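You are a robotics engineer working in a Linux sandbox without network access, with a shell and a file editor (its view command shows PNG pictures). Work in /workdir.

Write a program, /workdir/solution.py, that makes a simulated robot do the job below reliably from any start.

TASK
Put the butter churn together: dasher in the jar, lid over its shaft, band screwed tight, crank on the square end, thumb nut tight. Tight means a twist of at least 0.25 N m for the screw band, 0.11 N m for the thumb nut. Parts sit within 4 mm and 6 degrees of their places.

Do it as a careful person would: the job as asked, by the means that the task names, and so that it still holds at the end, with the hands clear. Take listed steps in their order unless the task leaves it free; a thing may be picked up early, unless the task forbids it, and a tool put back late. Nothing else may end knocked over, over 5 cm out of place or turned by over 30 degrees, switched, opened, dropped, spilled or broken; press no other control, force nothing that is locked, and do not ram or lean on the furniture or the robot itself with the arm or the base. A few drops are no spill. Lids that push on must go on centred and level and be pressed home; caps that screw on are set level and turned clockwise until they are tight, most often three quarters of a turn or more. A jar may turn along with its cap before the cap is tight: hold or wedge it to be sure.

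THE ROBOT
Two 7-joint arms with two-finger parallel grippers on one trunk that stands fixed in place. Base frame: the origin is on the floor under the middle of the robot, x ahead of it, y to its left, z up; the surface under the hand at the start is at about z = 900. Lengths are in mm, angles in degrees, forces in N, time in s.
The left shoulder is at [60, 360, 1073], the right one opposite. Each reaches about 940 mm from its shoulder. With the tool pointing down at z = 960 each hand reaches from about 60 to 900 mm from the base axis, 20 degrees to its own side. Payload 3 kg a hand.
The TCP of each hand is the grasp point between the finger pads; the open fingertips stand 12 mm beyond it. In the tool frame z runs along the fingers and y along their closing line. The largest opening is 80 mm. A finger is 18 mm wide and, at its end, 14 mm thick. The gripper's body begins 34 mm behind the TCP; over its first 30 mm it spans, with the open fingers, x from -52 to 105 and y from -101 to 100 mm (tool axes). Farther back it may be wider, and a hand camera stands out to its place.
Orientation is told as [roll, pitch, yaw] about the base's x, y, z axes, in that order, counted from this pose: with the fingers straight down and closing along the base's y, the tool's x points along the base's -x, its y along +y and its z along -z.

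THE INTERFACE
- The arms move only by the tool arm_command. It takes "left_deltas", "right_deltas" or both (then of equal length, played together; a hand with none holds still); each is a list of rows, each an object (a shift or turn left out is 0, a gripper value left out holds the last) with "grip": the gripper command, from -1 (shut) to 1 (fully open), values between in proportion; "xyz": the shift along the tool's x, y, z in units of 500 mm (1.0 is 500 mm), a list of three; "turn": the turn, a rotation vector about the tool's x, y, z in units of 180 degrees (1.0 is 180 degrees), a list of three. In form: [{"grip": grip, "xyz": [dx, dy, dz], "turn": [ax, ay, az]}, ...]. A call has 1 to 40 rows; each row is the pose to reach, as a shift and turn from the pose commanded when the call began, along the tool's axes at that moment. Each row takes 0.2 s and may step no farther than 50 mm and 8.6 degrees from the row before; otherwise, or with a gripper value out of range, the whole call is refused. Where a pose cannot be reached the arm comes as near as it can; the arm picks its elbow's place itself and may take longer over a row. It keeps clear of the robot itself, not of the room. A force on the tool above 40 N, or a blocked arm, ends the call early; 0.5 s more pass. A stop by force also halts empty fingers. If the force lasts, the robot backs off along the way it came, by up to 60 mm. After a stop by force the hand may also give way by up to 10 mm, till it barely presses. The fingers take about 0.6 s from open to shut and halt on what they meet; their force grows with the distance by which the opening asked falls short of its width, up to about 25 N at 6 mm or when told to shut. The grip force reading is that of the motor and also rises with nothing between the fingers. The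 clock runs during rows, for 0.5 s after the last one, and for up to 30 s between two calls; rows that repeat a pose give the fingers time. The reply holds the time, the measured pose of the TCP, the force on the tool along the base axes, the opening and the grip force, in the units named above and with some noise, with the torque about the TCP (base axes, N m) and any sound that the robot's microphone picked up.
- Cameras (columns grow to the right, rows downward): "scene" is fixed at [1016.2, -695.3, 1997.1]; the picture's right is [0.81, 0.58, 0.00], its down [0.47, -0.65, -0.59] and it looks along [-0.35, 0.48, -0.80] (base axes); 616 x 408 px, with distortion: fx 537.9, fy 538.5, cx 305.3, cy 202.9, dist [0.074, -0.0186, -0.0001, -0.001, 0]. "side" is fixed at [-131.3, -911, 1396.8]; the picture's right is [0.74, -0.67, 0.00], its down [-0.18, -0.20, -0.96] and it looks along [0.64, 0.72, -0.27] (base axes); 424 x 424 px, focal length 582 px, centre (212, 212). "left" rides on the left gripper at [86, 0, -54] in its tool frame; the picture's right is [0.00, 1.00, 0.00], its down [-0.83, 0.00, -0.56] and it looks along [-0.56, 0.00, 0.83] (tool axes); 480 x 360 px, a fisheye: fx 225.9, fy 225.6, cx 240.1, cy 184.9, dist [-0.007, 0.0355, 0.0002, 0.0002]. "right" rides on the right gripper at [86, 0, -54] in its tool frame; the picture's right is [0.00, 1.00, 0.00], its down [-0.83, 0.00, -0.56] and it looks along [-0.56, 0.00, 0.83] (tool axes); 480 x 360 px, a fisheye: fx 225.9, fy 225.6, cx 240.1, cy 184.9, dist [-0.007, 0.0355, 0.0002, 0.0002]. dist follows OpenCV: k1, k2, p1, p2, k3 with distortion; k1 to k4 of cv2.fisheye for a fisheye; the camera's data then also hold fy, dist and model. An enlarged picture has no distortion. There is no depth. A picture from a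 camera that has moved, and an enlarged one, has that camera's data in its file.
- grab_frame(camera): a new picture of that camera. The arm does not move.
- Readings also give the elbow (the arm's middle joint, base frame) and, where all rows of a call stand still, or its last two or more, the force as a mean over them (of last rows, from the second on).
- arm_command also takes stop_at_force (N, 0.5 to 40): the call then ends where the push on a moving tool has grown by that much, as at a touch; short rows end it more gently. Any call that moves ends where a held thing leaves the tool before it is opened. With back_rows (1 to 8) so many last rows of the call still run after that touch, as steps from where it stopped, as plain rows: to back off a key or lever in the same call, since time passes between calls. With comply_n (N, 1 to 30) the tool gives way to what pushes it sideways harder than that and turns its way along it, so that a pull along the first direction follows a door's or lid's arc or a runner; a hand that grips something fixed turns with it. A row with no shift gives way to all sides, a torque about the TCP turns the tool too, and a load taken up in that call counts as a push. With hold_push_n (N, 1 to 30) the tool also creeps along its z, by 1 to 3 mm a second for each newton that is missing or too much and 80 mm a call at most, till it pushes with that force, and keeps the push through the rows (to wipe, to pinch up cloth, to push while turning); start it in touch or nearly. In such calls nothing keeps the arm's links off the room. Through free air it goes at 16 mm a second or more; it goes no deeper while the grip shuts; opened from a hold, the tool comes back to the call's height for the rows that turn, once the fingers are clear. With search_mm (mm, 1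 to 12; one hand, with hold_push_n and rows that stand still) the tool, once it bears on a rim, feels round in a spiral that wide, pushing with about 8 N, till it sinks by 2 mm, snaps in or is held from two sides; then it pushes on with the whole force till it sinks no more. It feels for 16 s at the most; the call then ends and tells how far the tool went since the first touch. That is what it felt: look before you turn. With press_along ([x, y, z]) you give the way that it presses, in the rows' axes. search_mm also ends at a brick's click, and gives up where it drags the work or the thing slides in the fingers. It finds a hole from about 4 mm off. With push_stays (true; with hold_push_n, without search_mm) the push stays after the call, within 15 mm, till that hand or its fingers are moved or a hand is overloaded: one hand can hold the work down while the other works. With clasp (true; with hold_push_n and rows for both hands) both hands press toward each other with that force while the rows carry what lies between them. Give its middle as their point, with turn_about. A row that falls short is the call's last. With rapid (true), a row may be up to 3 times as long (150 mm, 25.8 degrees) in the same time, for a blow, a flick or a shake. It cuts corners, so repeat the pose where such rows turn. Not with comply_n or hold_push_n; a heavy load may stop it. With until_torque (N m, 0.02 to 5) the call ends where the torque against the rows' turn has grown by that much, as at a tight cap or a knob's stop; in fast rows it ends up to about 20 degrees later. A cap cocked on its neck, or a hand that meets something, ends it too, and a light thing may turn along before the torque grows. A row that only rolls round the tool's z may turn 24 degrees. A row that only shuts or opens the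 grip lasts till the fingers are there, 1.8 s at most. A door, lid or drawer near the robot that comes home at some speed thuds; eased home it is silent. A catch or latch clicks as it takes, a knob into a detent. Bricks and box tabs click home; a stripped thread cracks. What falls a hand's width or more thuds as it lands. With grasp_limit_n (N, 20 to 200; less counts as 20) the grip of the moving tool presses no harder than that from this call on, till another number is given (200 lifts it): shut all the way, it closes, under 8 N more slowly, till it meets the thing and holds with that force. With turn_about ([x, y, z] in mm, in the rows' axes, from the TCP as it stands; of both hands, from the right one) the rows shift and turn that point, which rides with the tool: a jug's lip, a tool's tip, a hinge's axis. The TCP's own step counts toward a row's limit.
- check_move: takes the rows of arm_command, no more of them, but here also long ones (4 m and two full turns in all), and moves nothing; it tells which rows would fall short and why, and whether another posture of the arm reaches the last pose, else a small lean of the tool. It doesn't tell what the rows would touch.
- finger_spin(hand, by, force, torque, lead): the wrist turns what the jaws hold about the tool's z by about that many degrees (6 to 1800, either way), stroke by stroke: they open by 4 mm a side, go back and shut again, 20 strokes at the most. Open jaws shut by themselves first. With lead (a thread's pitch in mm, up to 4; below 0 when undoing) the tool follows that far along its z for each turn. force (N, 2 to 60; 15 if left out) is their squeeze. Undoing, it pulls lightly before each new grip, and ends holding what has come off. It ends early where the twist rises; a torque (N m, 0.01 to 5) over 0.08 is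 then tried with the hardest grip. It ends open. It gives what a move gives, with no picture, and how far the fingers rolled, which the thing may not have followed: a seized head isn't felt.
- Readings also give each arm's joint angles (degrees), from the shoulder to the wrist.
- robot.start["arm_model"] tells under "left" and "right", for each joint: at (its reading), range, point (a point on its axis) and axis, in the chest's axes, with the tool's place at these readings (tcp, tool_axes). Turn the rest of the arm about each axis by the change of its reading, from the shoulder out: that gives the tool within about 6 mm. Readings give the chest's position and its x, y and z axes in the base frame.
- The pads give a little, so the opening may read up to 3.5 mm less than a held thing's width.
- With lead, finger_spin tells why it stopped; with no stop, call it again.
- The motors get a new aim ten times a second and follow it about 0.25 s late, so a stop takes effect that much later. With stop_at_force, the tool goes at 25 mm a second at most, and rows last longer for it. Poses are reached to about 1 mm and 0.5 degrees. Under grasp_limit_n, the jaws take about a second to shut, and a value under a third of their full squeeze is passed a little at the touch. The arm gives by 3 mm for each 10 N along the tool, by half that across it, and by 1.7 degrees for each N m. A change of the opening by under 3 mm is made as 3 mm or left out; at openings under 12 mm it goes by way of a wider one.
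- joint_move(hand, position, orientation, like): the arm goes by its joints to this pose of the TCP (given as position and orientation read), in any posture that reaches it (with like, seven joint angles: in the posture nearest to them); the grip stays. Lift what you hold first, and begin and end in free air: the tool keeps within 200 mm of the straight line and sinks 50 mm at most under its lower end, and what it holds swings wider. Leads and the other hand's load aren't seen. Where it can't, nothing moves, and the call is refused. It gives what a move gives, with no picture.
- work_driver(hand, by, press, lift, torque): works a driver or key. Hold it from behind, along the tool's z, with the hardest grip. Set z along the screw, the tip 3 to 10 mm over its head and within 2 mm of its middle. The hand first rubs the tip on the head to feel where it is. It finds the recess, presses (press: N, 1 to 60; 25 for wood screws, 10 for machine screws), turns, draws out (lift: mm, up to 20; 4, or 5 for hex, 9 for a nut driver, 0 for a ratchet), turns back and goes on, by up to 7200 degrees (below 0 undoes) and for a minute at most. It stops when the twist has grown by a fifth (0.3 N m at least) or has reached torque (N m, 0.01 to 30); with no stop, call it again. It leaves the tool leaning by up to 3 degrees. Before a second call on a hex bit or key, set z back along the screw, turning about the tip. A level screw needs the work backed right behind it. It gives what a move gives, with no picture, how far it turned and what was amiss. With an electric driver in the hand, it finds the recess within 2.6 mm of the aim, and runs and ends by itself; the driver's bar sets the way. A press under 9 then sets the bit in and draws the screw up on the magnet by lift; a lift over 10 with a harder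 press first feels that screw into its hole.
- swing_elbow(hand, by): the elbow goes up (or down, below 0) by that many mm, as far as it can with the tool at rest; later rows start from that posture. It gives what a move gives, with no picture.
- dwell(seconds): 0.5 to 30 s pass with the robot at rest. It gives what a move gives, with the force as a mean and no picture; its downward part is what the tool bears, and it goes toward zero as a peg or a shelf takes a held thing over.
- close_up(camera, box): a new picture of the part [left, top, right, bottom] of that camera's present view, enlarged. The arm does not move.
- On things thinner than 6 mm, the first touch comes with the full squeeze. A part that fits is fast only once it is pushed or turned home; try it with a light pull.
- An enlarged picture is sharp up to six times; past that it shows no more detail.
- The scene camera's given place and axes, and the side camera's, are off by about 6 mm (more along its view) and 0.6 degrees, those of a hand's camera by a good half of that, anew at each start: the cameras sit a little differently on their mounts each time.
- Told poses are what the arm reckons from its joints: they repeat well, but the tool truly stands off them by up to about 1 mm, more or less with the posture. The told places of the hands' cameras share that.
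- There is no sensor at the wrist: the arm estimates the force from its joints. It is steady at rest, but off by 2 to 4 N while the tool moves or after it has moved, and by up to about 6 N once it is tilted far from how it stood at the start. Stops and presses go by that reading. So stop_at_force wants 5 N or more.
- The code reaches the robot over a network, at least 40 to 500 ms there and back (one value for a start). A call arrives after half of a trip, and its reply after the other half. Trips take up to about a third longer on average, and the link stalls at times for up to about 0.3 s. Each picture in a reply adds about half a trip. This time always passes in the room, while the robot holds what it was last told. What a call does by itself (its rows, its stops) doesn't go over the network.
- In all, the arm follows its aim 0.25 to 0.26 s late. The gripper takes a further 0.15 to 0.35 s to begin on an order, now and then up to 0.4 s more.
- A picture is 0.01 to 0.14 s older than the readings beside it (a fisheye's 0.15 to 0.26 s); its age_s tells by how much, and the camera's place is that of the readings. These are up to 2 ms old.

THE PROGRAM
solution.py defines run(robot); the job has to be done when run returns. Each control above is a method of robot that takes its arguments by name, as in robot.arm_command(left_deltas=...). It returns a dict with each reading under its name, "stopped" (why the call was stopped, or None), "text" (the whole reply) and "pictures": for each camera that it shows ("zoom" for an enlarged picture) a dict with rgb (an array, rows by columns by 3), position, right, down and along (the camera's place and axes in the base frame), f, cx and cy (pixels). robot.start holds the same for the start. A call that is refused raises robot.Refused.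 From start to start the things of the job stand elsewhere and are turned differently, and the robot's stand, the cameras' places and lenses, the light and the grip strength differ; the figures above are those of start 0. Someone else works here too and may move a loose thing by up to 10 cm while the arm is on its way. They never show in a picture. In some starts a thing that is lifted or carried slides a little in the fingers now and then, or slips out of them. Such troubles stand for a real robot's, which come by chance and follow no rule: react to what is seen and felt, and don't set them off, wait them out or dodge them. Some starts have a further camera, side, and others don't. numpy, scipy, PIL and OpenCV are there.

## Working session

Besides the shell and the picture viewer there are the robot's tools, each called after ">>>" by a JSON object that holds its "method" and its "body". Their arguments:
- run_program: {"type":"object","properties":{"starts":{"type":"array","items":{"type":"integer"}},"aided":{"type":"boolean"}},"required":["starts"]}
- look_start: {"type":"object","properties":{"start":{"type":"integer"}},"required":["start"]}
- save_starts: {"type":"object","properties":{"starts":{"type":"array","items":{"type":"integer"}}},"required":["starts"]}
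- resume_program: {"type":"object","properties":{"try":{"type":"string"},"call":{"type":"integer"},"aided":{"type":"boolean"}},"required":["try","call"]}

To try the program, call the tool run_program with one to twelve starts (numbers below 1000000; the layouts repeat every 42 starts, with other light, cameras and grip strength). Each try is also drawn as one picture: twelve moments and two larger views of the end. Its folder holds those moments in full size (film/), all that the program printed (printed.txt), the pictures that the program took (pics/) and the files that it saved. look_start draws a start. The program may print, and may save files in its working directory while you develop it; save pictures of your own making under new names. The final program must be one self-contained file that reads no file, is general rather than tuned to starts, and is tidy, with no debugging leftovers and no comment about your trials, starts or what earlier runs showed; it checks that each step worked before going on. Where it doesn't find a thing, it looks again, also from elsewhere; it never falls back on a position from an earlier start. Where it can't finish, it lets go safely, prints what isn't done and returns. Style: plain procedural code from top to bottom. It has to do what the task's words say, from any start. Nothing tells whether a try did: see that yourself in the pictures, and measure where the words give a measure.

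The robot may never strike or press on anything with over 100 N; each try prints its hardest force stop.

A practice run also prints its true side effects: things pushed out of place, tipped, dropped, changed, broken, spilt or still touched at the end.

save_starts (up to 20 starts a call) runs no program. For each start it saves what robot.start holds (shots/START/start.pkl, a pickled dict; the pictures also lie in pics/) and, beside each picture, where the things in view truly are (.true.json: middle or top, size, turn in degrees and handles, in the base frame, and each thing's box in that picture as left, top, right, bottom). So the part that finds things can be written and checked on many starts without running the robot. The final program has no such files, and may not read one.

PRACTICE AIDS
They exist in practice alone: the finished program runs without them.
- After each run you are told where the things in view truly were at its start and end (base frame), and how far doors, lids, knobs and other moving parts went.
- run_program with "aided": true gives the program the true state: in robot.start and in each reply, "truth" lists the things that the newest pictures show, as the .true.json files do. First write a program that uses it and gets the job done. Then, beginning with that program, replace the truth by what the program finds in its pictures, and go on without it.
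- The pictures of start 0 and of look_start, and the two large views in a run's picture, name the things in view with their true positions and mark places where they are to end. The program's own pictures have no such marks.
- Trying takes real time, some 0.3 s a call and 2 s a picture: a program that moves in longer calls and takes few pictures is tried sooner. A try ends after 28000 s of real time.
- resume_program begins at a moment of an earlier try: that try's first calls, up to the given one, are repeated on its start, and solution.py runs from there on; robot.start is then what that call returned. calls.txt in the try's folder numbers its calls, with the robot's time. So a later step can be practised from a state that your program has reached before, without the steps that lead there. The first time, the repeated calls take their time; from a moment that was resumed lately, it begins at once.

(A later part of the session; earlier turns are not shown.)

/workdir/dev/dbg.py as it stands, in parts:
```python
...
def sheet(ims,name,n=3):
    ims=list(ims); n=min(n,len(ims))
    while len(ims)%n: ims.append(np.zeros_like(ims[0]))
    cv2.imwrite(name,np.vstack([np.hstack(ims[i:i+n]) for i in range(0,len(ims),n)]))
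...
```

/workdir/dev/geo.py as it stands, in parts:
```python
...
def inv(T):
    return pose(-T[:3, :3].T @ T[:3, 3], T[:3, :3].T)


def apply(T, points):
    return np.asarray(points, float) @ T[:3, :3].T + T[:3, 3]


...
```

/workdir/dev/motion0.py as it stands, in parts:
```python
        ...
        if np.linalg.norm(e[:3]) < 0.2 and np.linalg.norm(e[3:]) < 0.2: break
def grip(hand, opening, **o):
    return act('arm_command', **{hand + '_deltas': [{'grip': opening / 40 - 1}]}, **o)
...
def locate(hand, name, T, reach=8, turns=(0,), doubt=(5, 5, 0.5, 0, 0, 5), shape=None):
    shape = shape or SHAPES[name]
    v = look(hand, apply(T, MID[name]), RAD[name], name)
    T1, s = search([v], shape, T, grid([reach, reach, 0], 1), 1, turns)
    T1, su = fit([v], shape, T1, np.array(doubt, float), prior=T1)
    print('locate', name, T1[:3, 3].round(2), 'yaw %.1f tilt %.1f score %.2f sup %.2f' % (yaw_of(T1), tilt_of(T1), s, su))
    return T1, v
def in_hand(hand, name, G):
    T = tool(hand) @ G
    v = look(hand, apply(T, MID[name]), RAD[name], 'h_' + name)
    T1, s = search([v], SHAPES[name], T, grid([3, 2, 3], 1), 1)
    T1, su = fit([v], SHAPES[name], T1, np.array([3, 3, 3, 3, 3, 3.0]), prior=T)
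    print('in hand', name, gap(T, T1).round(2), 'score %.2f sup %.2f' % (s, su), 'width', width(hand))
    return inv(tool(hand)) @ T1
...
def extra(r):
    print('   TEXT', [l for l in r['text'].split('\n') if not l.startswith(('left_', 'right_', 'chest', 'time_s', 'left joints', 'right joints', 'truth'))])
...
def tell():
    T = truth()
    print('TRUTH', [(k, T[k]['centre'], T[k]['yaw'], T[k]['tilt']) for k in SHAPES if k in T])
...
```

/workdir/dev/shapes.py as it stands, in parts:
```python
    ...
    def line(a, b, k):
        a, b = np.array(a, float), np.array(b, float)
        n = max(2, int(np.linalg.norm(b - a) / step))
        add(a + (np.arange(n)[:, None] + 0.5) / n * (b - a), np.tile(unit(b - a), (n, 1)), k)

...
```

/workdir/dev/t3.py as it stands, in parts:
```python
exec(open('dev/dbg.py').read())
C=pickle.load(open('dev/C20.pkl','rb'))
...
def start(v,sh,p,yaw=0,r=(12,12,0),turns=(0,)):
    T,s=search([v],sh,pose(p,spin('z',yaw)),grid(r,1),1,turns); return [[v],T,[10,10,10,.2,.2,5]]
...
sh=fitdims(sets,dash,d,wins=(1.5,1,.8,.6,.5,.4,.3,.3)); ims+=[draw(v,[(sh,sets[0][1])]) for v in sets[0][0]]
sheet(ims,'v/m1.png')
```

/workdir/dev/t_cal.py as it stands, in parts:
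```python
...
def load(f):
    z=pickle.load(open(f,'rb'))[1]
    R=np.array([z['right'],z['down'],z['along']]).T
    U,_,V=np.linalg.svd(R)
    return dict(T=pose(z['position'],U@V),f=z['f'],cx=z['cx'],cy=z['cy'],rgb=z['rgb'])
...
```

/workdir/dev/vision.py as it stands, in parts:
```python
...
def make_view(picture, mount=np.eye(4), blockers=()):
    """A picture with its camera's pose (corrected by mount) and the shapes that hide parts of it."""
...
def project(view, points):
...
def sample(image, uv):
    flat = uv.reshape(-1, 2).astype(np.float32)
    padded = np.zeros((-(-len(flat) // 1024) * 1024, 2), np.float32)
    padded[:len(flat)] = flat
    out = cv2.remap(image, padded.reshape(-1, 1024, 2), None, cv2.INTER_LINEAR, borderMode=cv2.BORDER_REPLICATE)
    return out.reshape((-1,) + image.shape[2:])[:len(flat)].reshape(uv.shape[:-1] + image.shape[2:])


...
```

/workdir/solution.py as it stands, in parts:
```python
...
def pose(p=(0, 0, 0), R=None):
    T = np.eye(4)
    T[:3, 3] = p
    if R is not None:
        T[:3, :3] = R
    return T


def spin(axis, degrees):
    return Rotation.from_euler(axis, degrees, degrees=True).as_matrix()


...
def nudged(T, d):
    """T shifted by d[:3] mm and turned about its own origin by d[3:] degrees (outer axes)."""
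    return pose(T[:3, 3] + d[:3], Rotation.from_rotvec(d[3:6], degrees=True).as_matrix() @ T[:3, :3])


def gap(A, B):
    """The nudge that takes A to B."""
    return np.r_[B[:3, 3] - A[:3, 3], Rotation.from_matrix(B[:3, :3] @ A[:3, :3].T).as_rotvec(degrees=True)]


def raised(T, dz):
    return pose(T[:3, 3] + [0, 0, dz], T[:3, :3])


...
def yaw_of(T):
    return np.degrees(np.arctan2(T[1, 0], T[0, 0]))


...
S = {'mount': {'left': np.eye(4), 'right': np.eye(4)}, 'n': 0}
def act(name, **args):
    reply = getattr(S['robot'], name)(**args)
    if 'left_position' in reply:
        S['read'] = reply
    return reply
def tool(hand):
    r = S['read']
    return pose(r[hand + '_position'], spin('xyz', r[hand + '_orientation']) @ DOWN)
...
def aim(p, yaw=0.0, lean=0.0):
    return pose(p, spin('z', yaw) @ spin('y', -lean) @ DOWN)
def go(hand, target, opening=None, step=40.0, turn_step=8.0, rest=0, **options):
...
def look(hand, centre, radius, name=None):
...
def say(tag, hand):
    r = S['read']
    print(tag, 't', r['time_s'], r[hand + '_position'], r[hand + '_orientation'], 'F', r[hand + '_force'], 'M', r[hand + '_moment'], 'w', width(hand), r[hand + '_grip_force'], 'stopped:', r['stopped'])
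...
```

```bash
cd /workdir; cat $(ls -d runs/* | tail -1)/printed.txt
```

```text
locate band [ 545.05 -229.41  901.28] yaw 21.0 tilt 0.1 score 0.95 sup 0.96
locate band [ 543.56 -232.82  901.21] yaw 21.0 tilt 0.2 score 0.90 sup 0.94
locate band [ 543.14 -232.67  900.8 ] yaw 21.0 tilt 0.1 score 0.91 sup 0.94
locate band [ 548.89 -229.86  900.89] yaw 21.0 tilt 0.0 score 0.94 sup 0.96
locate band [ 544.78 -228.87  900.74] yaw 21.0 tilt 0.1 score 0.99 sup 0.99
locate band [ 543.92 -229.22  899.3 ] yaw 21.0 tilt 0.2 score 0.94 sup 0.95
calib right [  -2.61    0.06    3.39    0.06    0.04   -0.33  546.66 -232.3   908.2 ] 0.26
locate lid [553.95 124.04 899.75] yaw -97.0 tilt 0.4 score 0.96 sup 0.98
locate lid [554.56 130.39 900.18] yaw -97.0 tilt 0.5 score 0.94 sup 0.96
locate lid [554.84 130.04 900.96] yaw -97.0 tilt 0.3 score 0.94 sup 0.97
locate lid [548.34 122.6  900.05] yaw -97.0 tilt 0.4 score 0.96 sup 0.98
locate lid [554.56 124.43 900.19] yaw -97.0 tilt 0.2 score 0.94 sup 0.97
locate lid [555.01 124.4  901.02] yaw -97.0 tilt 0.7 score 0.90 sup 0.98
calib left [  2.16  -2.82  -2.69   0.07   0.27  -0.08 550.1  127.56 910.33] 0.48
{'stopped': None, 'text': 'left hand would fall short: row 2, 3 (row 2: the arm is stretched; short by 92.0 mm and 0.0 degrees; another posture of the arm reaches the last pose)', 'left hand would fall short': 'row 2, 3 (row 2: the arm is stretched; short by 92.0 mm and 0.0 degrees; another posture of the arm reaches the last pose)', 'truth': [{'name': 'churn jar', 'centre': [537.0, 13.0, 975.0], 'size': [94.0, 94.0, 150.0], 'yaw': 52.0, 'tilt': 0, 'foot_top_z': [900.0, 1050.0]}, {'name': 'wooden dasher', 'centre': [661.0, 24.0, 999.0], 'size': [51.0, 51.0, 198.0], 'yaw': 143.0, 'tilt': 0, 'foot_top_z': [900.0, 1097.0]}, {'name': 'churn lid',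 'centre': [550.0, 129.0, 916.0], 'size': [62.0, 62.0, 32.0], 'yaw': -97.0, 'tilt': 0, 'foot_top_z': [900.0, 932.0]}, {'name': 'crank', 'centre': [606.0, -314.0, 921.0], 'size': [74.0, 19.0, 42.0], 'yaw': 20.0, 'tilt': 0, 'foot_top_z': [900.0, 942.0]}, {'name': 'screw band', 'centre': [547.0, -232.0, 908.0], 'size': [69.0, 69.0, 16.0], 'yaw': 21.0, 'tilt': 0, 'foot_top_z': [900.0, 916.0]}, {'name': 'thumb nut', 'centre': [527.0, -127.0, 907.0], 'size': [21.0, 21.0, 14.0], 'yaw': 67.0, 'tilt': 0, 'foot_top_z': [900.0, 914.0]}, {'name': 'mesh strainer', 'centre': [770.0, -291.0, 1018.0], 'size': [409.0, 208.0, 85.0], 'yaw': -38.0, 'tilt': 0, 'foot_top_z': [975.0, 1061.0]}, {'name': 'measuring cup', 'centre': [820.0, 190.0, 926.0], 'size': [165.0, 78.0, 52.0], 'yaw': -15.0, 'tilt': 0, 'foot_top_z': [900.0, 952.0], 'handles': [[867.0, 177.0, 950.0]]}, {'name': 'mixing bowl', 'centre': [811.0, -324.0, 974.0], 'size': [244.0, 240.0, 149.0], 'yaw': -90.0, 'tilt': 0, 'foot_top_z': [900.0, 1049.0]}, {'name': 'top drawer', 'centre': [695.0, 125.0, 778.0], 'handles': [[468.0, 125.0, 796.0]], 'moves': 'slides', 'axis': [-1.0, 0.0, 0.0], 'now': 0.0, 'shut_open': [0.0, 465.0]}, {'name': 'salt shaker', 'centre': [766.0, -444.0, 935.0], 'size': [38.0, 38.0, 70.0], 'yaw': -90.0, 'tilt': 0, 'foot_top_z': [900.0, 970.0]}, {'name': 'spoon', 'centre': [810.0, 70.0, 909.0], 'size': [189.0, 39.0, 18.0], 'yaw': 10.0, 'tilt': 0, 'foot_top_z': [900.0, 918.0], 'handles': [[784.0, 65.0, 908.0]]}], 'pictures': {}}
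locate jar [539.07  11.1  900.55] yaw 52.0 tilt 0.0 score 0.59 sup 0.61
locate jar [536.83  11.12 900.52] yaw 52.0 tilt 0.0 score 0.60 sup 0.77
locate dasher [661.47  22.31 899.88] yaw 143.2 tilt 0.0 score 0.79 sup 0.94
   settle [-0.37 -0.41 -0.08 -0.1  -0.1  -0.  ]
   settle [ 0.33  0.39  0.22 -0.1  -0.2  -0.  ]
   settle [-0.17 -0.31 -0.08  0.4   0.1  -0.  ]
   settle [-0.17 -0.01  0.22 -0.3   0.3   0.  ]
gripped t 52.4 [661.4, 22.6, 1068.2] [-0.4, 0.3, 0.0] F [0.5, 0.0, 0.1] M [0.01, 0.15, 0.05] w 8.8 42.6 stopped: None
in hand dasher [ 1.06 -2.   -0.   -0.45 -0.9   0.46] score 0.87 sup 0.92 width 8.8
   settle [-0.47 -0.59  0.32  0.06  0.2  -0.34]
   settle [ 0.43  0.21  0.02  0.26 -0.2   0.16]
   settle [ 0.33  0.21  0.02 -0.44  0.    0.17]
   settle [-0.37 -0.59 -0.38  0.06  0.3  -0.34]
down t 62.0 [539.2, 12.8, 1209.2] [0.3, 1.1, -0.3] F [1.6, -1.8, 1.9] M [0.11, 0.13, 0.08] w 9.1 42.9 stopped: None
    err [-0.27  0.71  0.32  0.26 -0.1   0.16]
down t 63.6 [539.9, 11.8, 1189.0] [0.0, 0.8, -0.3] F [1.5, -1.6, 0.7] M [0.25, 0.24, 0.09] w 9.1 42.9 stopped: None
    err [ 0.43 -0.29  0.12 -0.05 -0.4   0.17]
down t 65.5 [539.1, 12.1, 1169.1] [0.1, 1.5, -0.8] F [0.8, 0.3, 0.2] M [-0.03, 0.01, -0.08] w 9.1 42.9 stopped: None
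    err [-0.37  0.01  0.22  0.06  0.3  -0.34]
down t 67.1 [539.8, 12.4, 1148.6] [-0.3, 1.3, -0.3] F [0.6, -1.2, 0.0] M [0.1, 0.24, -0.05] w 9.1 43.4 stopped: None
    err [ 0.33  0.31 -0.28 -0.34  0.1   0.17]
down t 68.5 [540.0, 11.9, 1128.5] [0.4, 1.1, -0.3] F [0.8, 1.1, 1.1] M [-0.27, 0.17, -0.08] w 9.1 42.9 stopped: None
    err [ 0.53 -0.19 -0.38  0.36 -0.1   0.16]
down t 70.4 [539.3, 11.9, 1099.9] [0.1, 1.0, -0.7] F [0.8, -1.1, 1.5] M [0.3, 0.27, 0.18] w 9.1 43.2 stopped: None
    err [-0.17 -0.19  1.02  0.05 -0.2  -0.24]
floor t 74.1 [539.5, 11.8, 1075.6] [0.1, 1.0, -0.7] F [-0.5, -0.4, 2.2] M [-0.17, 0.2, 0.11] w 9.1 43.1 stopped: stopped in row 15 (left hand): the force on the tool changed by as much as was asked; the commanded pose now lies on the row's line, as far along as the tool got
dasher foot [ 0.61587392 -0.12313447  6.71188918]
TRUTH [('jar', [537.0, 13.0, 975.0], 52.0, 0), ('dasher', [537.0, 12.0, 1006.0], 139.0, 0), ('lid', [550.0, 129.0, 916.0], -97.0, 0), ('band', [547.0, -232.0, 908.0], 21.0, 0), ('crank', [606.0, -314.0, 921.0], 20.0, 0), ('nut', [527.0, -127.0, 907.0], 67.0, 0)]
locate dasher [537.1   11.14 906.9 ] yaw 141.4 tilt 0.2 score 0.58 sup 0.82
locate dasher [536.78  10.29 906.76] yaw 140.6 tilt 0.2 score 0.62 sup 0.87
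both [536.94850159  11.13136986 906.95803651] 0.8196484
locate lid [550.24 127.14 899.91] yaw -0.0 tilt 0.0 score 0.93 sup 0.83
   settle [ 0.36  1.06 -0.31  0.1  -0.   -0.1 ]
   settle [ 0.26 -0.64  0.99  0.1   0.1   0.  ]
   settle [-0.54 -0.44 -0.11 -0.   -0.5  -0.1 ]
   settle [ 0.36  0.36 -0.01 -0.3   0.1   0.5 ]
gripped t 94.0 [550.6, 127.6, 924.0] [-0.2, -0.1, -89.5] F [2.7, -1.1, 0.2] M [0.02, 0.3, -0.09] w 21.3 43.1 stopped: None
in hand lid [-0.55 -0.07 -1.01  0.28  0.29 -0.  ] score 0.79 sup 0.78 width 21.3
   settle [-0.42 -0.69  0.35 -0.02  0.39 -0.  ]
   settle [ 0.28  0.41  0.15 -0.22 -0.31  0.1 ]
   settle [ 0.18  0.21 -0.05  0.28 -0.11  0.1 ]
   settle [-0.52 -0.59 -0.35 -0.02  0.39 -0.  ]
down t 107.3 [537.3, 12.4, 1123.0] [-0.6, -0.7, -0.4] F [1.6, -0.9, 0.0] M [0.27, 0.26, -0.11] w 21.3 43.1 stopped: None
    err [ 0.38  0.71  0.95 -0.12 -0.31 -0.  ]
down t 109.3 [536.6, 11.5, 1111.8] [-0.2, -0.4, -0.3] F [-0.1, -1.0, 0.3] M [0.13, 0.15, 0.16] w 21.3 43.6 stopped: None
    err [-0.32 -0.19 -0.25  0.28 -0.01  0.1 ]
down t 111.0 [536.7, 11.0, 1102.1] [-0.9, -0.2, -0.4] F [-0.3, -1.0, 0.7] M [0.15, -0.01, 0.32] w 21.3 42.8 stopped: None
    err [-0.22 -0.69  0.05 -0.42  0.2  -0.  ]
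down t 112.8 [537.0, 12.3, 1091.7] [-0.6, -0.6, -0.4] F [1.0, -0.5, 0.6] M [0.03, 0.04, 0.02] w 21.3 43.3 stopped: None
    err [ 0.08  0.61 -0.35 -0.12 -0.21 -0.  ]
down t 114.4 [537.1, 12.5, 1082.3] [-0.2, -0.3, -0.4] F [0.5, -0.9, 1.5] M [0.21, -0.14, 0.04] w 21.3 43.1 stopped: None
    err [0.18 0.81 0.25 0.28 0.09 0.  ]
seat t 118.3 [538.1, 11.9, 1070.3] [-0.6, -0.6, -0.4] F [0.8, -0.4, 2.0] M [0.09, 0.12, 0.0] w 21.3 43.4 stopped: stopped in row 12 (left hand): the force on the tool changed by as much as was asked; the commanded pose now lies on the row's line, as far along as the tool got
lid foot [  0.27498255   0.17342081 144.65917701]
TRUTH [('jar', [537.0, 13.0, 975.0], 52.0, 0), ('dasher', [537.0, 12.0, 1006.0], 139.0, 0), ('lid', [537.0, 12.0, 1061.0], -7.0, 0), ('band', [547.0, -232.0, 908.0], 21.0, 0), ('crank', [606.0, -314.0, 921.0], 20.0, 0), ('nut', [527.0, -127.0, 907.0], 67.0, 0)]
locate lid [ 537.42   11.13 1044.44] yaw 89.1 tilt 0.4 score 0.73 sup 0.84
```

```bash
cd /workdir; cat > dev/e4.py <<'E'
def run(robot):
    S['robot'] = robot; S['read'] = S['start'] = robot.start
    print(list(robot.start['pictures']), list(robot.start))
    try:
        print(pickle.load(open('/workdir/runs/005_start20/mount.pkl', 'rb')))
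    except Exception as e: print(e)
    S['start'] = {'pictures': {h: act('grab_frame', camera=h)['pictures'][h] for h in ('left', 'right')}}
    S['mount']['right'] = nudged(np.eye(4), np.array([-2.61, 0.06, 3.39, 0.06, 0.04, -0.33]))
    S['mount']['left'] = nudged(np.eye(4), np.array([2.16, -2.82, -2.69, 0.07, 0.27, -0.08]))
    go('left', aim([480, 200, 1200]), 80)
    go('right', aim([480, -140, 1300], 90, 45), rest=1)
    for yaw, w in ((0, 80), (-90, 80), (-90, 20), (-180, 20)):
        go('left', aim([480, 200, 1200], yaw), w, rest=2)
        look('right', [480, 200, 1270], 150, 'hand%d_%d' % (yaw, w))
        pickle.dump(tool('left'), open('tl%d.pkl' % S['n'], 'wb')); say('l', 'left')
    for i in range(4):
        act('arm_command', left_deltas=[{}]); say('still', 'left')
    for i in range(3):
        act('dwell', seconds=0.5); say('dwell', 'left')
E
cat dev/{geo,shapes,vision,motion0,e4}.py > solution.py
```

```text
(no output)
```

>>> {"method": "resume_program", "body": {"try": "005_start20", "call": 89, "aided": true}}

```text
start 20: the program ran to its end; ended at 146 s after 19 calls; force stops 0; side effects: none; picture: runs/006_start20/film.png
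truly, at the start (base frame, mm): churn jar middle [537.0, 13.0, 975.0], turned 52.0 degrees; wooden dasher middle [661.0, 24.0, 999.0], turned 143.0 degrees; churn lid middle [550.0, 129.0, 916.0], turned -97.0 degrees; crank middle [606.0, -314.0, 921.0], turned 20.0 degrees; screw band middle [547.0, -232.0, 908.0], turned 21.0 degrees; thumb nut middle [527.0, -127.0, 907.0], turned 67.0 degrees; measuring cup middle [820.0, 190.0, 926.0], turned -15.0 degrees; sponge middle [800.0, 360.0, 916.0]; mesh strainer middle [770.0, -291.0, 1018.0], turned -38.0 degrees; spoon middle [810.0, 70.0, 909.0], turned 10.0 degrees; lid middle [980.0, 90.0, 1031.0], turned -55.0 degrees; mixing bowl middle [811.0, -324.0, 974.0], turned -90.0 degrees; heavy cream carton middle [980.0, 90.0, 966.0], turned -55.0 degrees; top drawer middle [695.0, 125.0, 778.0], slid to 0.0 (shut 0.0, open 465.0); raisin dish middle [980.0, 210.0, 923.0], turned -90.0 degrees; salt shaker middle [766.0, -444.0, 935.0], turned -90.0 degrees
truly, at the end (base frame, mm): churn jar middle [537.0, 13.0, 975.0], turned 52.0 degrees; wooden dasher middle [537.0, 12.0, 1006.0], turned 139.0 degrees; churn lid middle [537.0, 12.0, 1061.0], turned -7.0 degrees; crank middle [606.0, -314.0, 921.0], turned 20.0 degrees; screw band middle [547.0, -232.0, 908.0], turned 21.0 degrees; thumb nut middle [527.0, -127.0, 907.0], turned 67.0 degrees; measuring cup middle [820.0, 190.0, 926.0], turned -15.0 degrees
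truly, parts that move: top drawer slides from 0 (shut) to 465 (open) mm: 0 at the start, 0 to 0 on the way, 0 at the end; second drawer slides from 0 (shut) to 465 (open) mm: 0 at the start, 0 to 0 on the way, 0 at the end
[] ['stopped', 'text', 'time_s', 'left_position', 'left_orientation', 'left_force', 'left_moment', 'left_grip_width', 'left_grip_force', 'left_joint angles', 'left_elbow', 'right_position', 'right_orientation', 'right_force', 'right_moment', 'right_grip_width', 'right_grip_force', 'right_joint angles', 'right_elbow', "left joints allow a turn about the tool's z of", 'chest position', 'chest axes', 'truth', 'pictures', 'arm_model']
{'left': array([[ 0.9999879 ,  0.00145703,  0.00469775,  2.15712637],
       [-0.00145146,  0.99999824, -0.00118927, -2.82184757],
       [-0.00469947,  0.00118243,  0.99998826, -2.6912332 ],
       [ 0.        ,  0.        ,  0.        ,  1.        ]]), 'right': array([[ 0.99998324,  0.00574858,  0.00068565, -2.61379899],
       [-0.00574785,  0.99998292, -0.00105993,  0.06464466],
       [-0.00069173,  0.00105597,  0.9999992 ,  3.38768961],
       [ 0.        ,  0.        ,  0.        ,  1.        ]])}
l t 130.0 [480.6, 199.8, 1199.6] [0.1, 0.1, -0.1] F [0.7, -1.0, 0.9] M [0.12, 0.28, -0.03] w 80.1 0.1 stopped: None
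l t 133.7 [480.0, 200.1, 1200.5] [0.0, -0.3, -89.7] F [0.9, -0.2, -1.5] M [0.06, 0.19, 0.29] w 80.1 0.1 stopped: None
l t 135.1 [479.4, 200.2, 1200.4] [0.1, 0.3, -90.1] F [1.6, 1.4, -0.1] M [-0.17, 0.02, -0.04] w 20.6 0.0 stopped: None
l t 138.7 [480.4, 200.2, 1199.9] [0.1, 0.1, -179.8] F [1.7, -2.0, 0.2] M [0.11, 0.39, -0.14] w 20.6 0.0 stopped: None
still t 139.7 [480.4, 200.2, 1200.0] [0.1, 0.1, -179.8] F [1.7, -2.0, 0.1] M [0.11, 0.39, -0.14] w 20.6 0.0 stopped: None
still t 140.6 [480.4, 200.2, 1200.0] [0.1, 0.1, -179.8] F [1.7, -2.0, 0.1] M [0.11, 0.39, -0.14] w 20.6 0.0 stopped: None
still t 141.4 [480.4, 200.2, 1200.0] [0.1, 0.1, -179.8] F [1.7, -2.1, 0.1] M [0.12, 0.4, -0.14] w 20.6 0.1 stopped: None
still t 142.2 [480.4, 200.2, 1200.0] [0.1, 0.1, -179.8] F [1.7, -2.1, 0.2] M [0.12, 0.39, -0.14] w 20.6 0.1 stopped: None
dwell t 143.3 [480.4, 200.2, 1200.0] [0.1, 0.1, -179.8] F [1.7, -2.1, 0.1] M [0.11, 0.39, -0.14] w 20.6 0.0 stopped: None
dwell t 144.4 [480.4, 200.2, 1200.0] [0.1, 0.1, -179.8] F [1.7, -2.1, 0.2] M [0.11, 0.4, -0.14] w 20.6 0.0 stopped: None
dwell t 145.7 [480.4, 200.2, 1200.0] [0.1, 0.1, -179.8] F [1.6, -2.0, 0.1] M [0.11, 0.39, -0.14] w 20.6 0.0 stopped: None
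```

```bash
cd /workdir; d=$(ls -d runs/* | tail -1); echo $d; ls $d
```

```text
runs/006_start20
calls.txt
film
film.png
pics
printed.txt
solution.py
tl1.pkl
tl2.pkl
tl3.pkl
tl4.pkl
v001_hand0_80.pkl
v002_hand-90_80.pkl
v003_hand-90_20.pkl
v004_hand-180_20.pkl
```

```bash
cd /workdir; cat > dev/t4.py <<'E'
exec(open('dev/dbg.py').read())
ims=[]
for i,f in enumerate(sorted(glob.glob('runs/006_start20/v0*.pkl'))):
    n,pic,C,Tt,w=pickle.load(open(f,'rb')); v=make_view(pic,C); T=pickle.load(open(f'runs/006_start20/tl{i+1}.pkl','rb'))
    a,z=np.meshgrid(np.arange(-130,130,1/3.),np.arange(-230,30,1/3.))
    P=np.stack([a,0*a,z],-1) if i in (0,3) else np.stack([0*a,a,z],-1)
    im=sample(v['rgb'][:,:,::-1].copy(),project(v,apply(T,P)))
    im=(255*(im/255.)**.7).astype(np.uint8)
    for k in range(-120,130,20):
        cv2.line(im,((k+130)*3,0),((k+130)*3,780),(0,200,0),1); cv2.putText(im,str(k),((k+130)*3+2,12),0,.4,(0,255,255),1)
    for k in range(-220,30,20):
        cv2.line(im,(0,(k+230)*3),(780,(k+230)*3),(0,200,0),1); cv2.putText(im,str(k),(2,(k+230)*3-2),0,.4,(0,255,255),1)
    print(apply(inv(T),v['T'][:3,3]))
    ims.append(im)
sheet(ims,'v/m1.png',2)
E
python3 dev/t4.py
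```

```text
[  -2.35 -436.23  -76.3 ]
[-437.26   -0.16  -72.35]
[-436.56    3.72  -77.02]
[  0.33 437.1  -74.47]
```

View /workdir/v/m1.png

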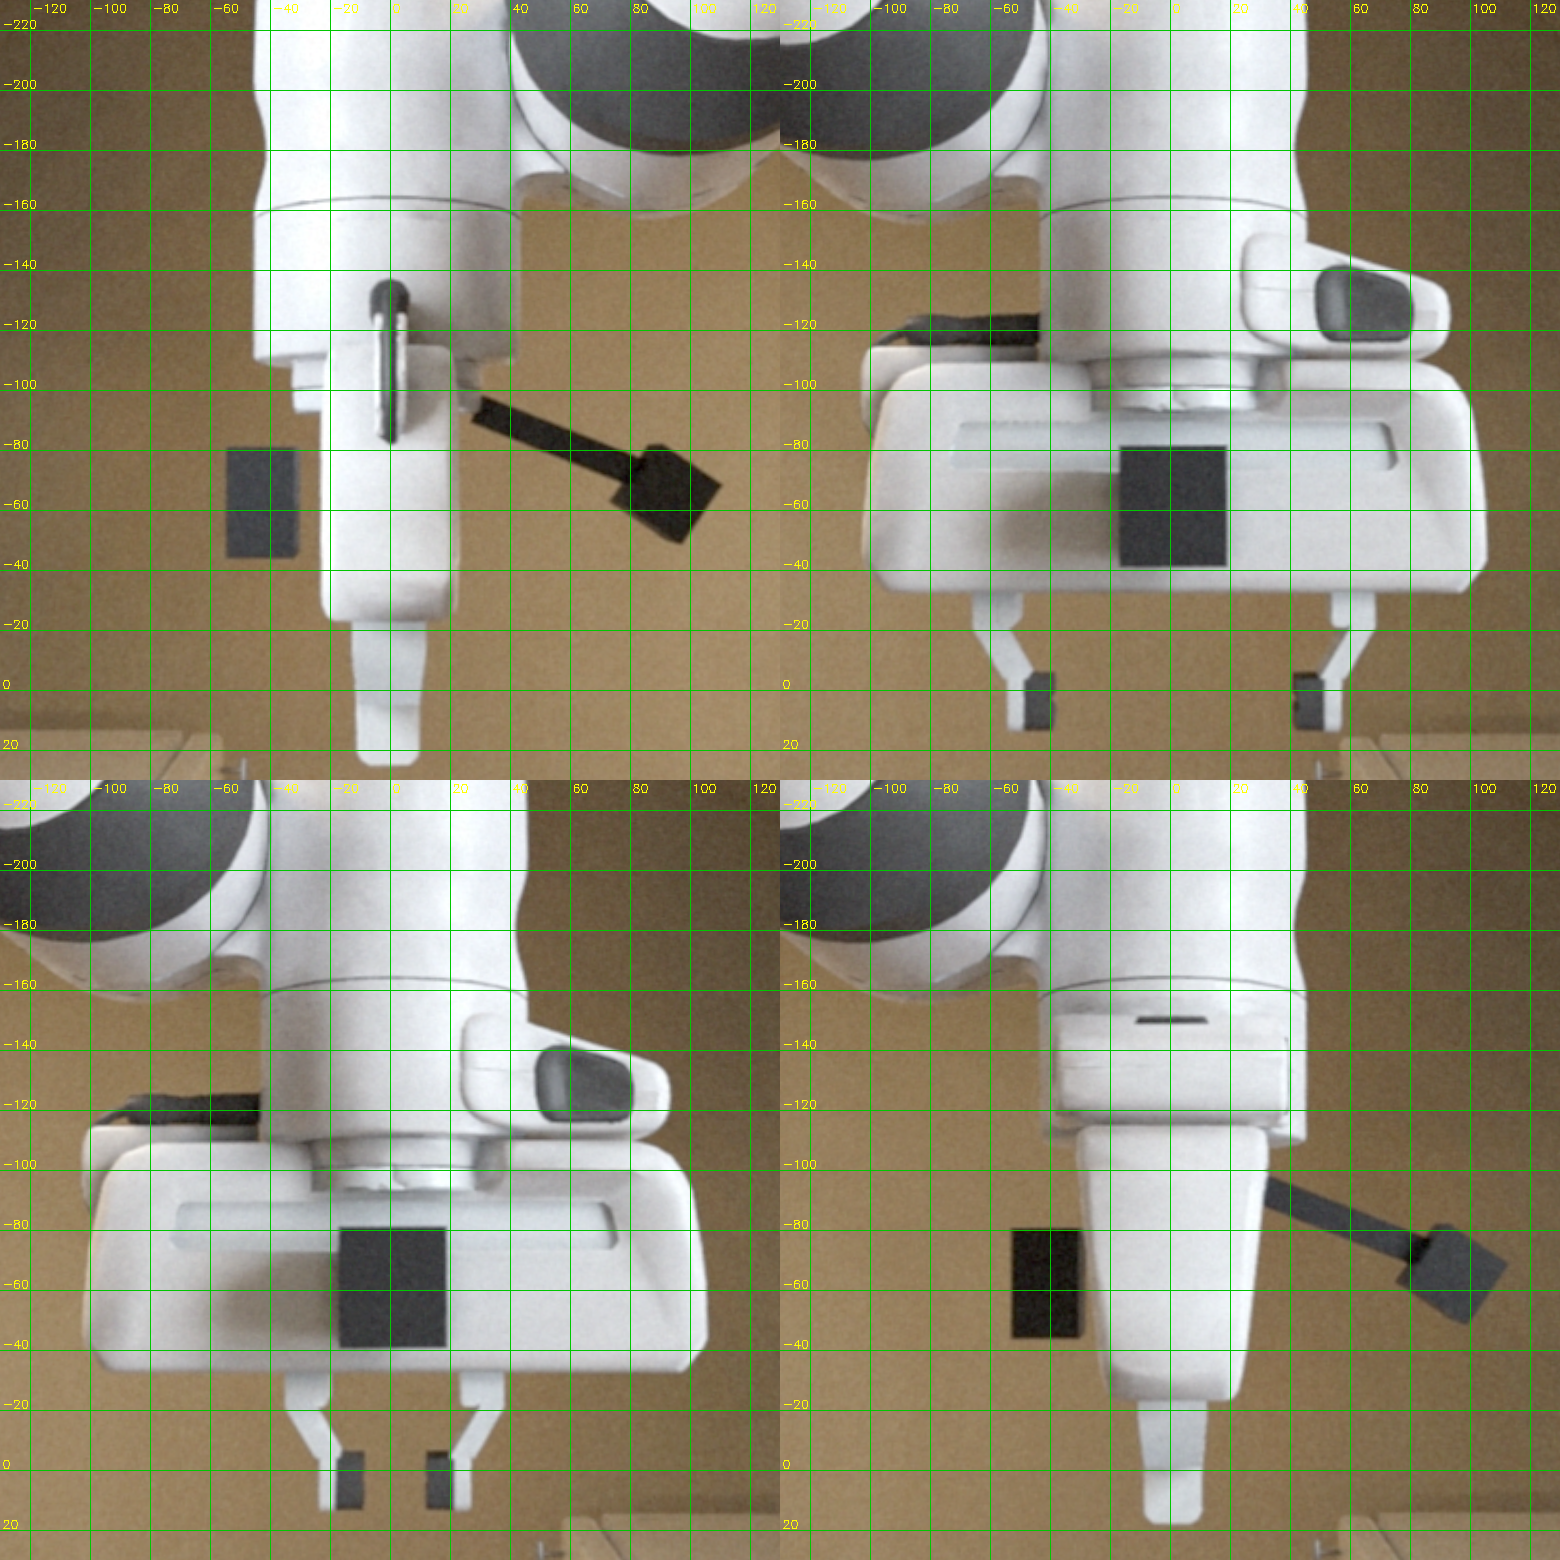

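```bash
cd /workdir; python3 - <<'E'
s=open('dev/motion0.py').read()
a=s.index("def go("); b=s.index("def grip(")
s=s[:a]+'''def cmd(hand):
    if hand not in S.setdefault('cmd', {}): S['cmd'][hand] = (tool(hand), 1)
    return S['cmd'][hand][0]
def send(hand, poses, opening=None, **options):
    base = cmd(hand); rows = []; last = np.zeros(3)
    for T in poses:
        d = gap(np.eye(4), inv(base) @ T)
        rows.append({'xyz': list(d[:3] / 500), 'turn': list(d[3:] / 180)})
        if opening is not None: rows[-1]['grip'] = opening / 40 - 1
    reply = act('arm_command', **{hand + '_deltas': rows}, **options)
    e = gap(poses[-1], tool(hand)); n = S['cmd'][hand][1]
    if reply['stopped'] or np.linalg.norm(e[:3]) > 2.5 or np.linalg.norm(e[3:]) > 1.3 or 'hold_push_n' in options:
        S['cmd'][hand] = (tool(hand), 1)
    else:
        S['cmd'][hand] = (nudged(poses[-1], e / (n + 1)), min(n + 1, 6))
    return reply
def go(hand, target, opening=None, step=45.0, turn_step=8.3, rest=0, **options):
    while True:
        base = cmd(hand); d = gap(base, target)
        n = max(1, int(np.ceil(max(np.linalg.norm(d[:3]) / step, np.linalg.norm(d[3:]) / turn_step))))
        poses = [nudged(base, d * i / n) for i in range(1, min(n, 36) + 1)]
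        reply = send(hand, poses + poses[-1:] * rest, opening, **options)
        if n <= 36 or reply['stopped']:
            return reply
def settle(hand, target):
    go(hand, target); print('   settle', gap(target, tool(hand)).round(2))
def about(T, p, degrees, dz=0):
    return pose(np.array(p) + [0, 0, dz], spin('z', degrees)) @ pose(-np.array(p)) @ T
'''+s[b:]
open('dev/motion0.py','w').write(s)
E
cat > dev/e5.py <<'E'
def run(robot):
    S['robot'] = robot; S['read'] = S['start'] = robot.start
    S['start'] = pickle.load(open('/workdir/shots/20/start.pkl', 'rb'))
    S['mount'] = pickle.load(open('/workdir/runs/005_start20/mount.pkl', 'rb'))
    P, J, D, L = pickle.load(open('/workdir/runs/005_start20/state.pkl', 'rb'))
    h = 'right'; B = P['band']
    go(h, aim([520, -232, 1150], 100)); go(h, aim([520, -232, 1150], 190, -45))
    g = aim(B[:3, 3] + [0, 0, 14.5], 190, -45) @ pose([0, 0, -3])
    go(h, raised(g, 50), rest=1)
    B, v = locate(h, 'band', B, doubt=(3, 3, 3, 0, 0, 0))
    g = aim(B[:3, 3] + [0, 0, 14.5], 190, -45) @ pose([0, 0, -3])
    go(h, g, step=10); say('at', h); grip(h, 0); say('gripped', h)
    G = inv(tool(h)) @ B
    go(h, raised(g, 230), step=30, rest=1)
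    G = in_hand(h, 'band', G)
    B = tool(h) @ G
    goal = pose([537, 13, 900], spin('z', yaw_of(B) + 55)) @ inv(G)
    go(h, raised(goal, 225), rest=1)
    L, v = locate(h, 'lid', pose([537, 13, 1044.5]), doubt=(3, 3, 3, 1, 1, 0))
    c = L[:3, 3]
    goal = pose([c[0], c[1], 900], spin('z', yaw_of(B) + 55)) @ inv(G)
    settle(h, raised(goal, 160))
    go(h, raised(goal, 130), step=1.5, stop_at_force=6); say('seat', h)
    print('band foot', (tool(h) @ G)[:3, 3] - c)
    tell(); look(h, c, 50, 'band_on')
    for k in range(3):
        T0 = cmd(h); down = T0[:3, :3].T @ [0, 0, -1]
        for j in range(3):
            T = cmd(h)
            r = send(h, [about(T, c, -5 * i) for i in range(1, 9)], hold_push_n=10, press_along=list(down), until_torque=0.4); say('turn', h); extra(r)
            print('band foot', (tool(h) @ G)[:3, 3] - c); tell()
            if r['stopped']: break
        if r['stopped']: break
        grip(h, 80); say('open', h)
        T = about(raised(T0, tool(h)[2, 3] - T0[2, 3]), c, 0)
        go(h, T); grip(h, 0); say('grip', h)
    grip(h, 80); say('open', h); tell()
E
cat dev/{geo,shapes,vision,motion0,e5}.py > solution.py
```

```text
(no output)
```

>>> {"method": "resume_program", "body": {"try": "005_start20", "call": 89, "aided": true}}

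```text
start 20: the program ran to its end; ended at 177 s after 43 calls; force stops 0; side effects: none; picture: runs/007_start20/film.png
truly, at the start (base frame, mm): churn jar middle [537.0, 13.0, 975.0], turned 52.0 degrees; wooden dasher middle [661.0, 24.0, 999.0], turned 143.0 degrees; churn lid middle [550.0, 129.0, 916.0], turned -97.0 degrees; crank middle [606.0, -314.0, 921.0], turned 20.0 degrees; screw band middle [547.0, -232.0, 908.0], turned 21.0 degrees; thumb nut middle [527.0, -127.0, 907.0], turned 67.0 degrees; measuring cup middle [820.0, 190.0, 926.0], turned -15.0 degrees; sponge middle [800.0, 360.0, 916.0]; mesh strainer middle [770.0, -291.0, 1018.0], turned -38.0 degrees; spoon middle [810.0, 70.0, 909.0], turned 10.0 degrees; lid middle [980.0, 90.0, 1031.0], turned -55.0 degrees; mixing bowl middle [811.0, -324.0, 974.0], turned -90.0 degrees; heavy cream carton middle [980.0, 90.0, 966.0], turned -55.0 degrees; top drawer middle [695.0, 125.0, 778.0], slid to 0.0 (shut 0.0, open 465.0); raisin dish middle [980.0, 210.0, 923.0], turned -90.0 degrees; salt shaker middle [766.0, -444.0, 935.0], turned -90.0 degrees
truly, at the end (base frame, mm): churn jar middle [537.0, 14.0, 975.0], turned 48.0 degrees; wooden dasher middle [537.0, 14.0, 1006.0], turned 135.0 degrees; churn lid middle [537.0, 14.0, 1061.0], turned -26.0 degrees; crank middle [606.0, -314.0, 921.0], turned 20.0 degrees; screw band middle [537.0, 14.0, 1050.0], turned -2.0 degrees; thumb nut middle [527.0, -127.0, 907.0], turned 67.0 degrees; top drawer middle [695.0, 125.0, 778.0], slid to 0.0 (shut 0.0, open 465.0); measuring cup middle [820.0, 190.0, 926.0], turned -15.0 degrees; spoon middle [810.0, 70.0, 909.0], turned 10.0 degrees; mesh strainer middle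 [770.0, -291.0, 1018.0], turned -38.0 degrees; sponge middle [800.0, 360.0, 916.0]; mixing bowl middle [811.0, -324.0, 974.0], turned -90.0 degrees
truly, parts that move: top drawer slides from 0 (shut) to 465 (open) mm: 0 at the start, 0 to 0 on the way, 0 at the end; left pantry cupboard door turns from 0 (shut) to 108 (open) degrees: 0 at the start, 0 to 0 on the way, 0 at the end
3, 46.1, -114.7] F [-1.5, 2.2, 2.5] M [-0.13, -0.1, -0.05] w 67.5 42.9 stopped: None
turn t 166.7 [534.2, 11.1, 1063.9] [0.8, 46.1, -140.0] F [-2.8, 4.6, 5.8] M [-0.01, 0.0, -0.19] w 67.5 43.1 stopped: None
   TEXT ["right hand out of reach, approached as far as the arm can: row 6 (row 6: the arm can't take that pose from this posture; short by 0.0 mm and 5.0 degrees)"]
band foot [-0.20771172 -0.19830739  0.61023736]
TRUTH [('jar', [537.0, 14.0, 975.0], 48.0, 0), ('dasher', [537.0, 13.0, 1006.0], 136.0, 0), ('lid', [538.0, 13.0, 1061.0], -26.0, 0), ('band', [538.0, 14.0, 1051.0], -2.0, 0), ('crank', [606.0, -314.0, 921.0], 20.0, 0), ('nut', [527.0, -127.0, 907.0], 67.0, 0)]
turn t 167.7 [534.4, 11.1, 1063.9] [0.7, 46.1, -140.4] F [-2.3, 4.0, 4.1] M [-0.04, -0.03, -0.14] w 67.5 43.0 stopped: None
   TEXT ['right hand out of reach, approached as far as the arm can: row 1 (row 1: joint 1 at its end (1 is at the shoulder); short by 0.0 mm and 5.0 degrees)']
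band foot [-0.02054824 -0.19752263  0.60825834]
TRUTH [('jar', [537.0, 14.0, 975.0], 48.0, 0), ('dasher', [537.0, 13.0, 1006.0], 136.0, 0), ('lid', [538.0, 13.0, 1061.0], -26.0, 0), ('band', [538.0, 13.0, 1051.0], -2.0, 0), ('crank', [606.0, -314.0, 921.0], 20.0, 0), ('nut', [527.0, -127.0, 907.0], 67.0, 0)]
turn t 168.7 [533.9, 10.6, 1063.9] [0.7, 46.2, -140.4] F [-1.0, 5.0, 3.3] M [0.01, -0.08, -0.16] w 67.5 42.9 stopped: None
   TEXT ['right hand out of reach, approached as far as the arm can: row 1 (row 1: joint 1 at its end (1 is at the shoulder); short by 0.0 mm and 5.0 degrees)']
band foot [-0.49588391 -0.67711853  0.61236725]
TRUTH [('jar', [537.0, 13.0, 975.0], 48.0, 0), ('dasher', [537.0, 13.0, 1006.0], 136.0, 0), ('lid', [537.0, 12.0, 1061.0], -26.0, 0), ('band', [537.0, 13.0, 1051.0], -2.0, 0), ('crank', [606.0, -314.0, 921.0], 20.0, 0), ('nut', [527.0, -127.0, 907.0], 67.0, 0)]
open t 170.3 [533.8, 10.1, 1063.9] [0.8, 46.3, -140.4] F [-0.8, 2.4, -0.1] M [-0.09, 0.02, -0.21] w 80.1 0.1 stopped: None
grip t 175.3 [535.2, 9.2, 1062.8] [1.5, 46.2, -114.9] F [-0.2, 1.9, 0.4] M [-0.02, 0.07, -0.06] w 67.9 43.1 stopped: None
open t 176.6 [535.5, 8.9, 1062.6] [1.3, 45.9, -115.0] F [0.8, 0.9, -0.3] M [-0.11, 0.01, -0.08] w 79.8 0.2 stopped: None
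TRUTH [('jar', [537.0, 14.0, 975.0], 48.0, 0), ('dasher', [537.0, 14.0, 1006.0], 135.0, 0), ('lid', [537.0, 14.0, 1061.0], -26.0, 0), ('band', [537.0, 14.0, 1050.0], -2.0, 0), ('crank', [606.0, -314.0, 921.0], 20.0, 0), ('nut', [527.0, -127.0, 907.0], 67.0, 0)]
```

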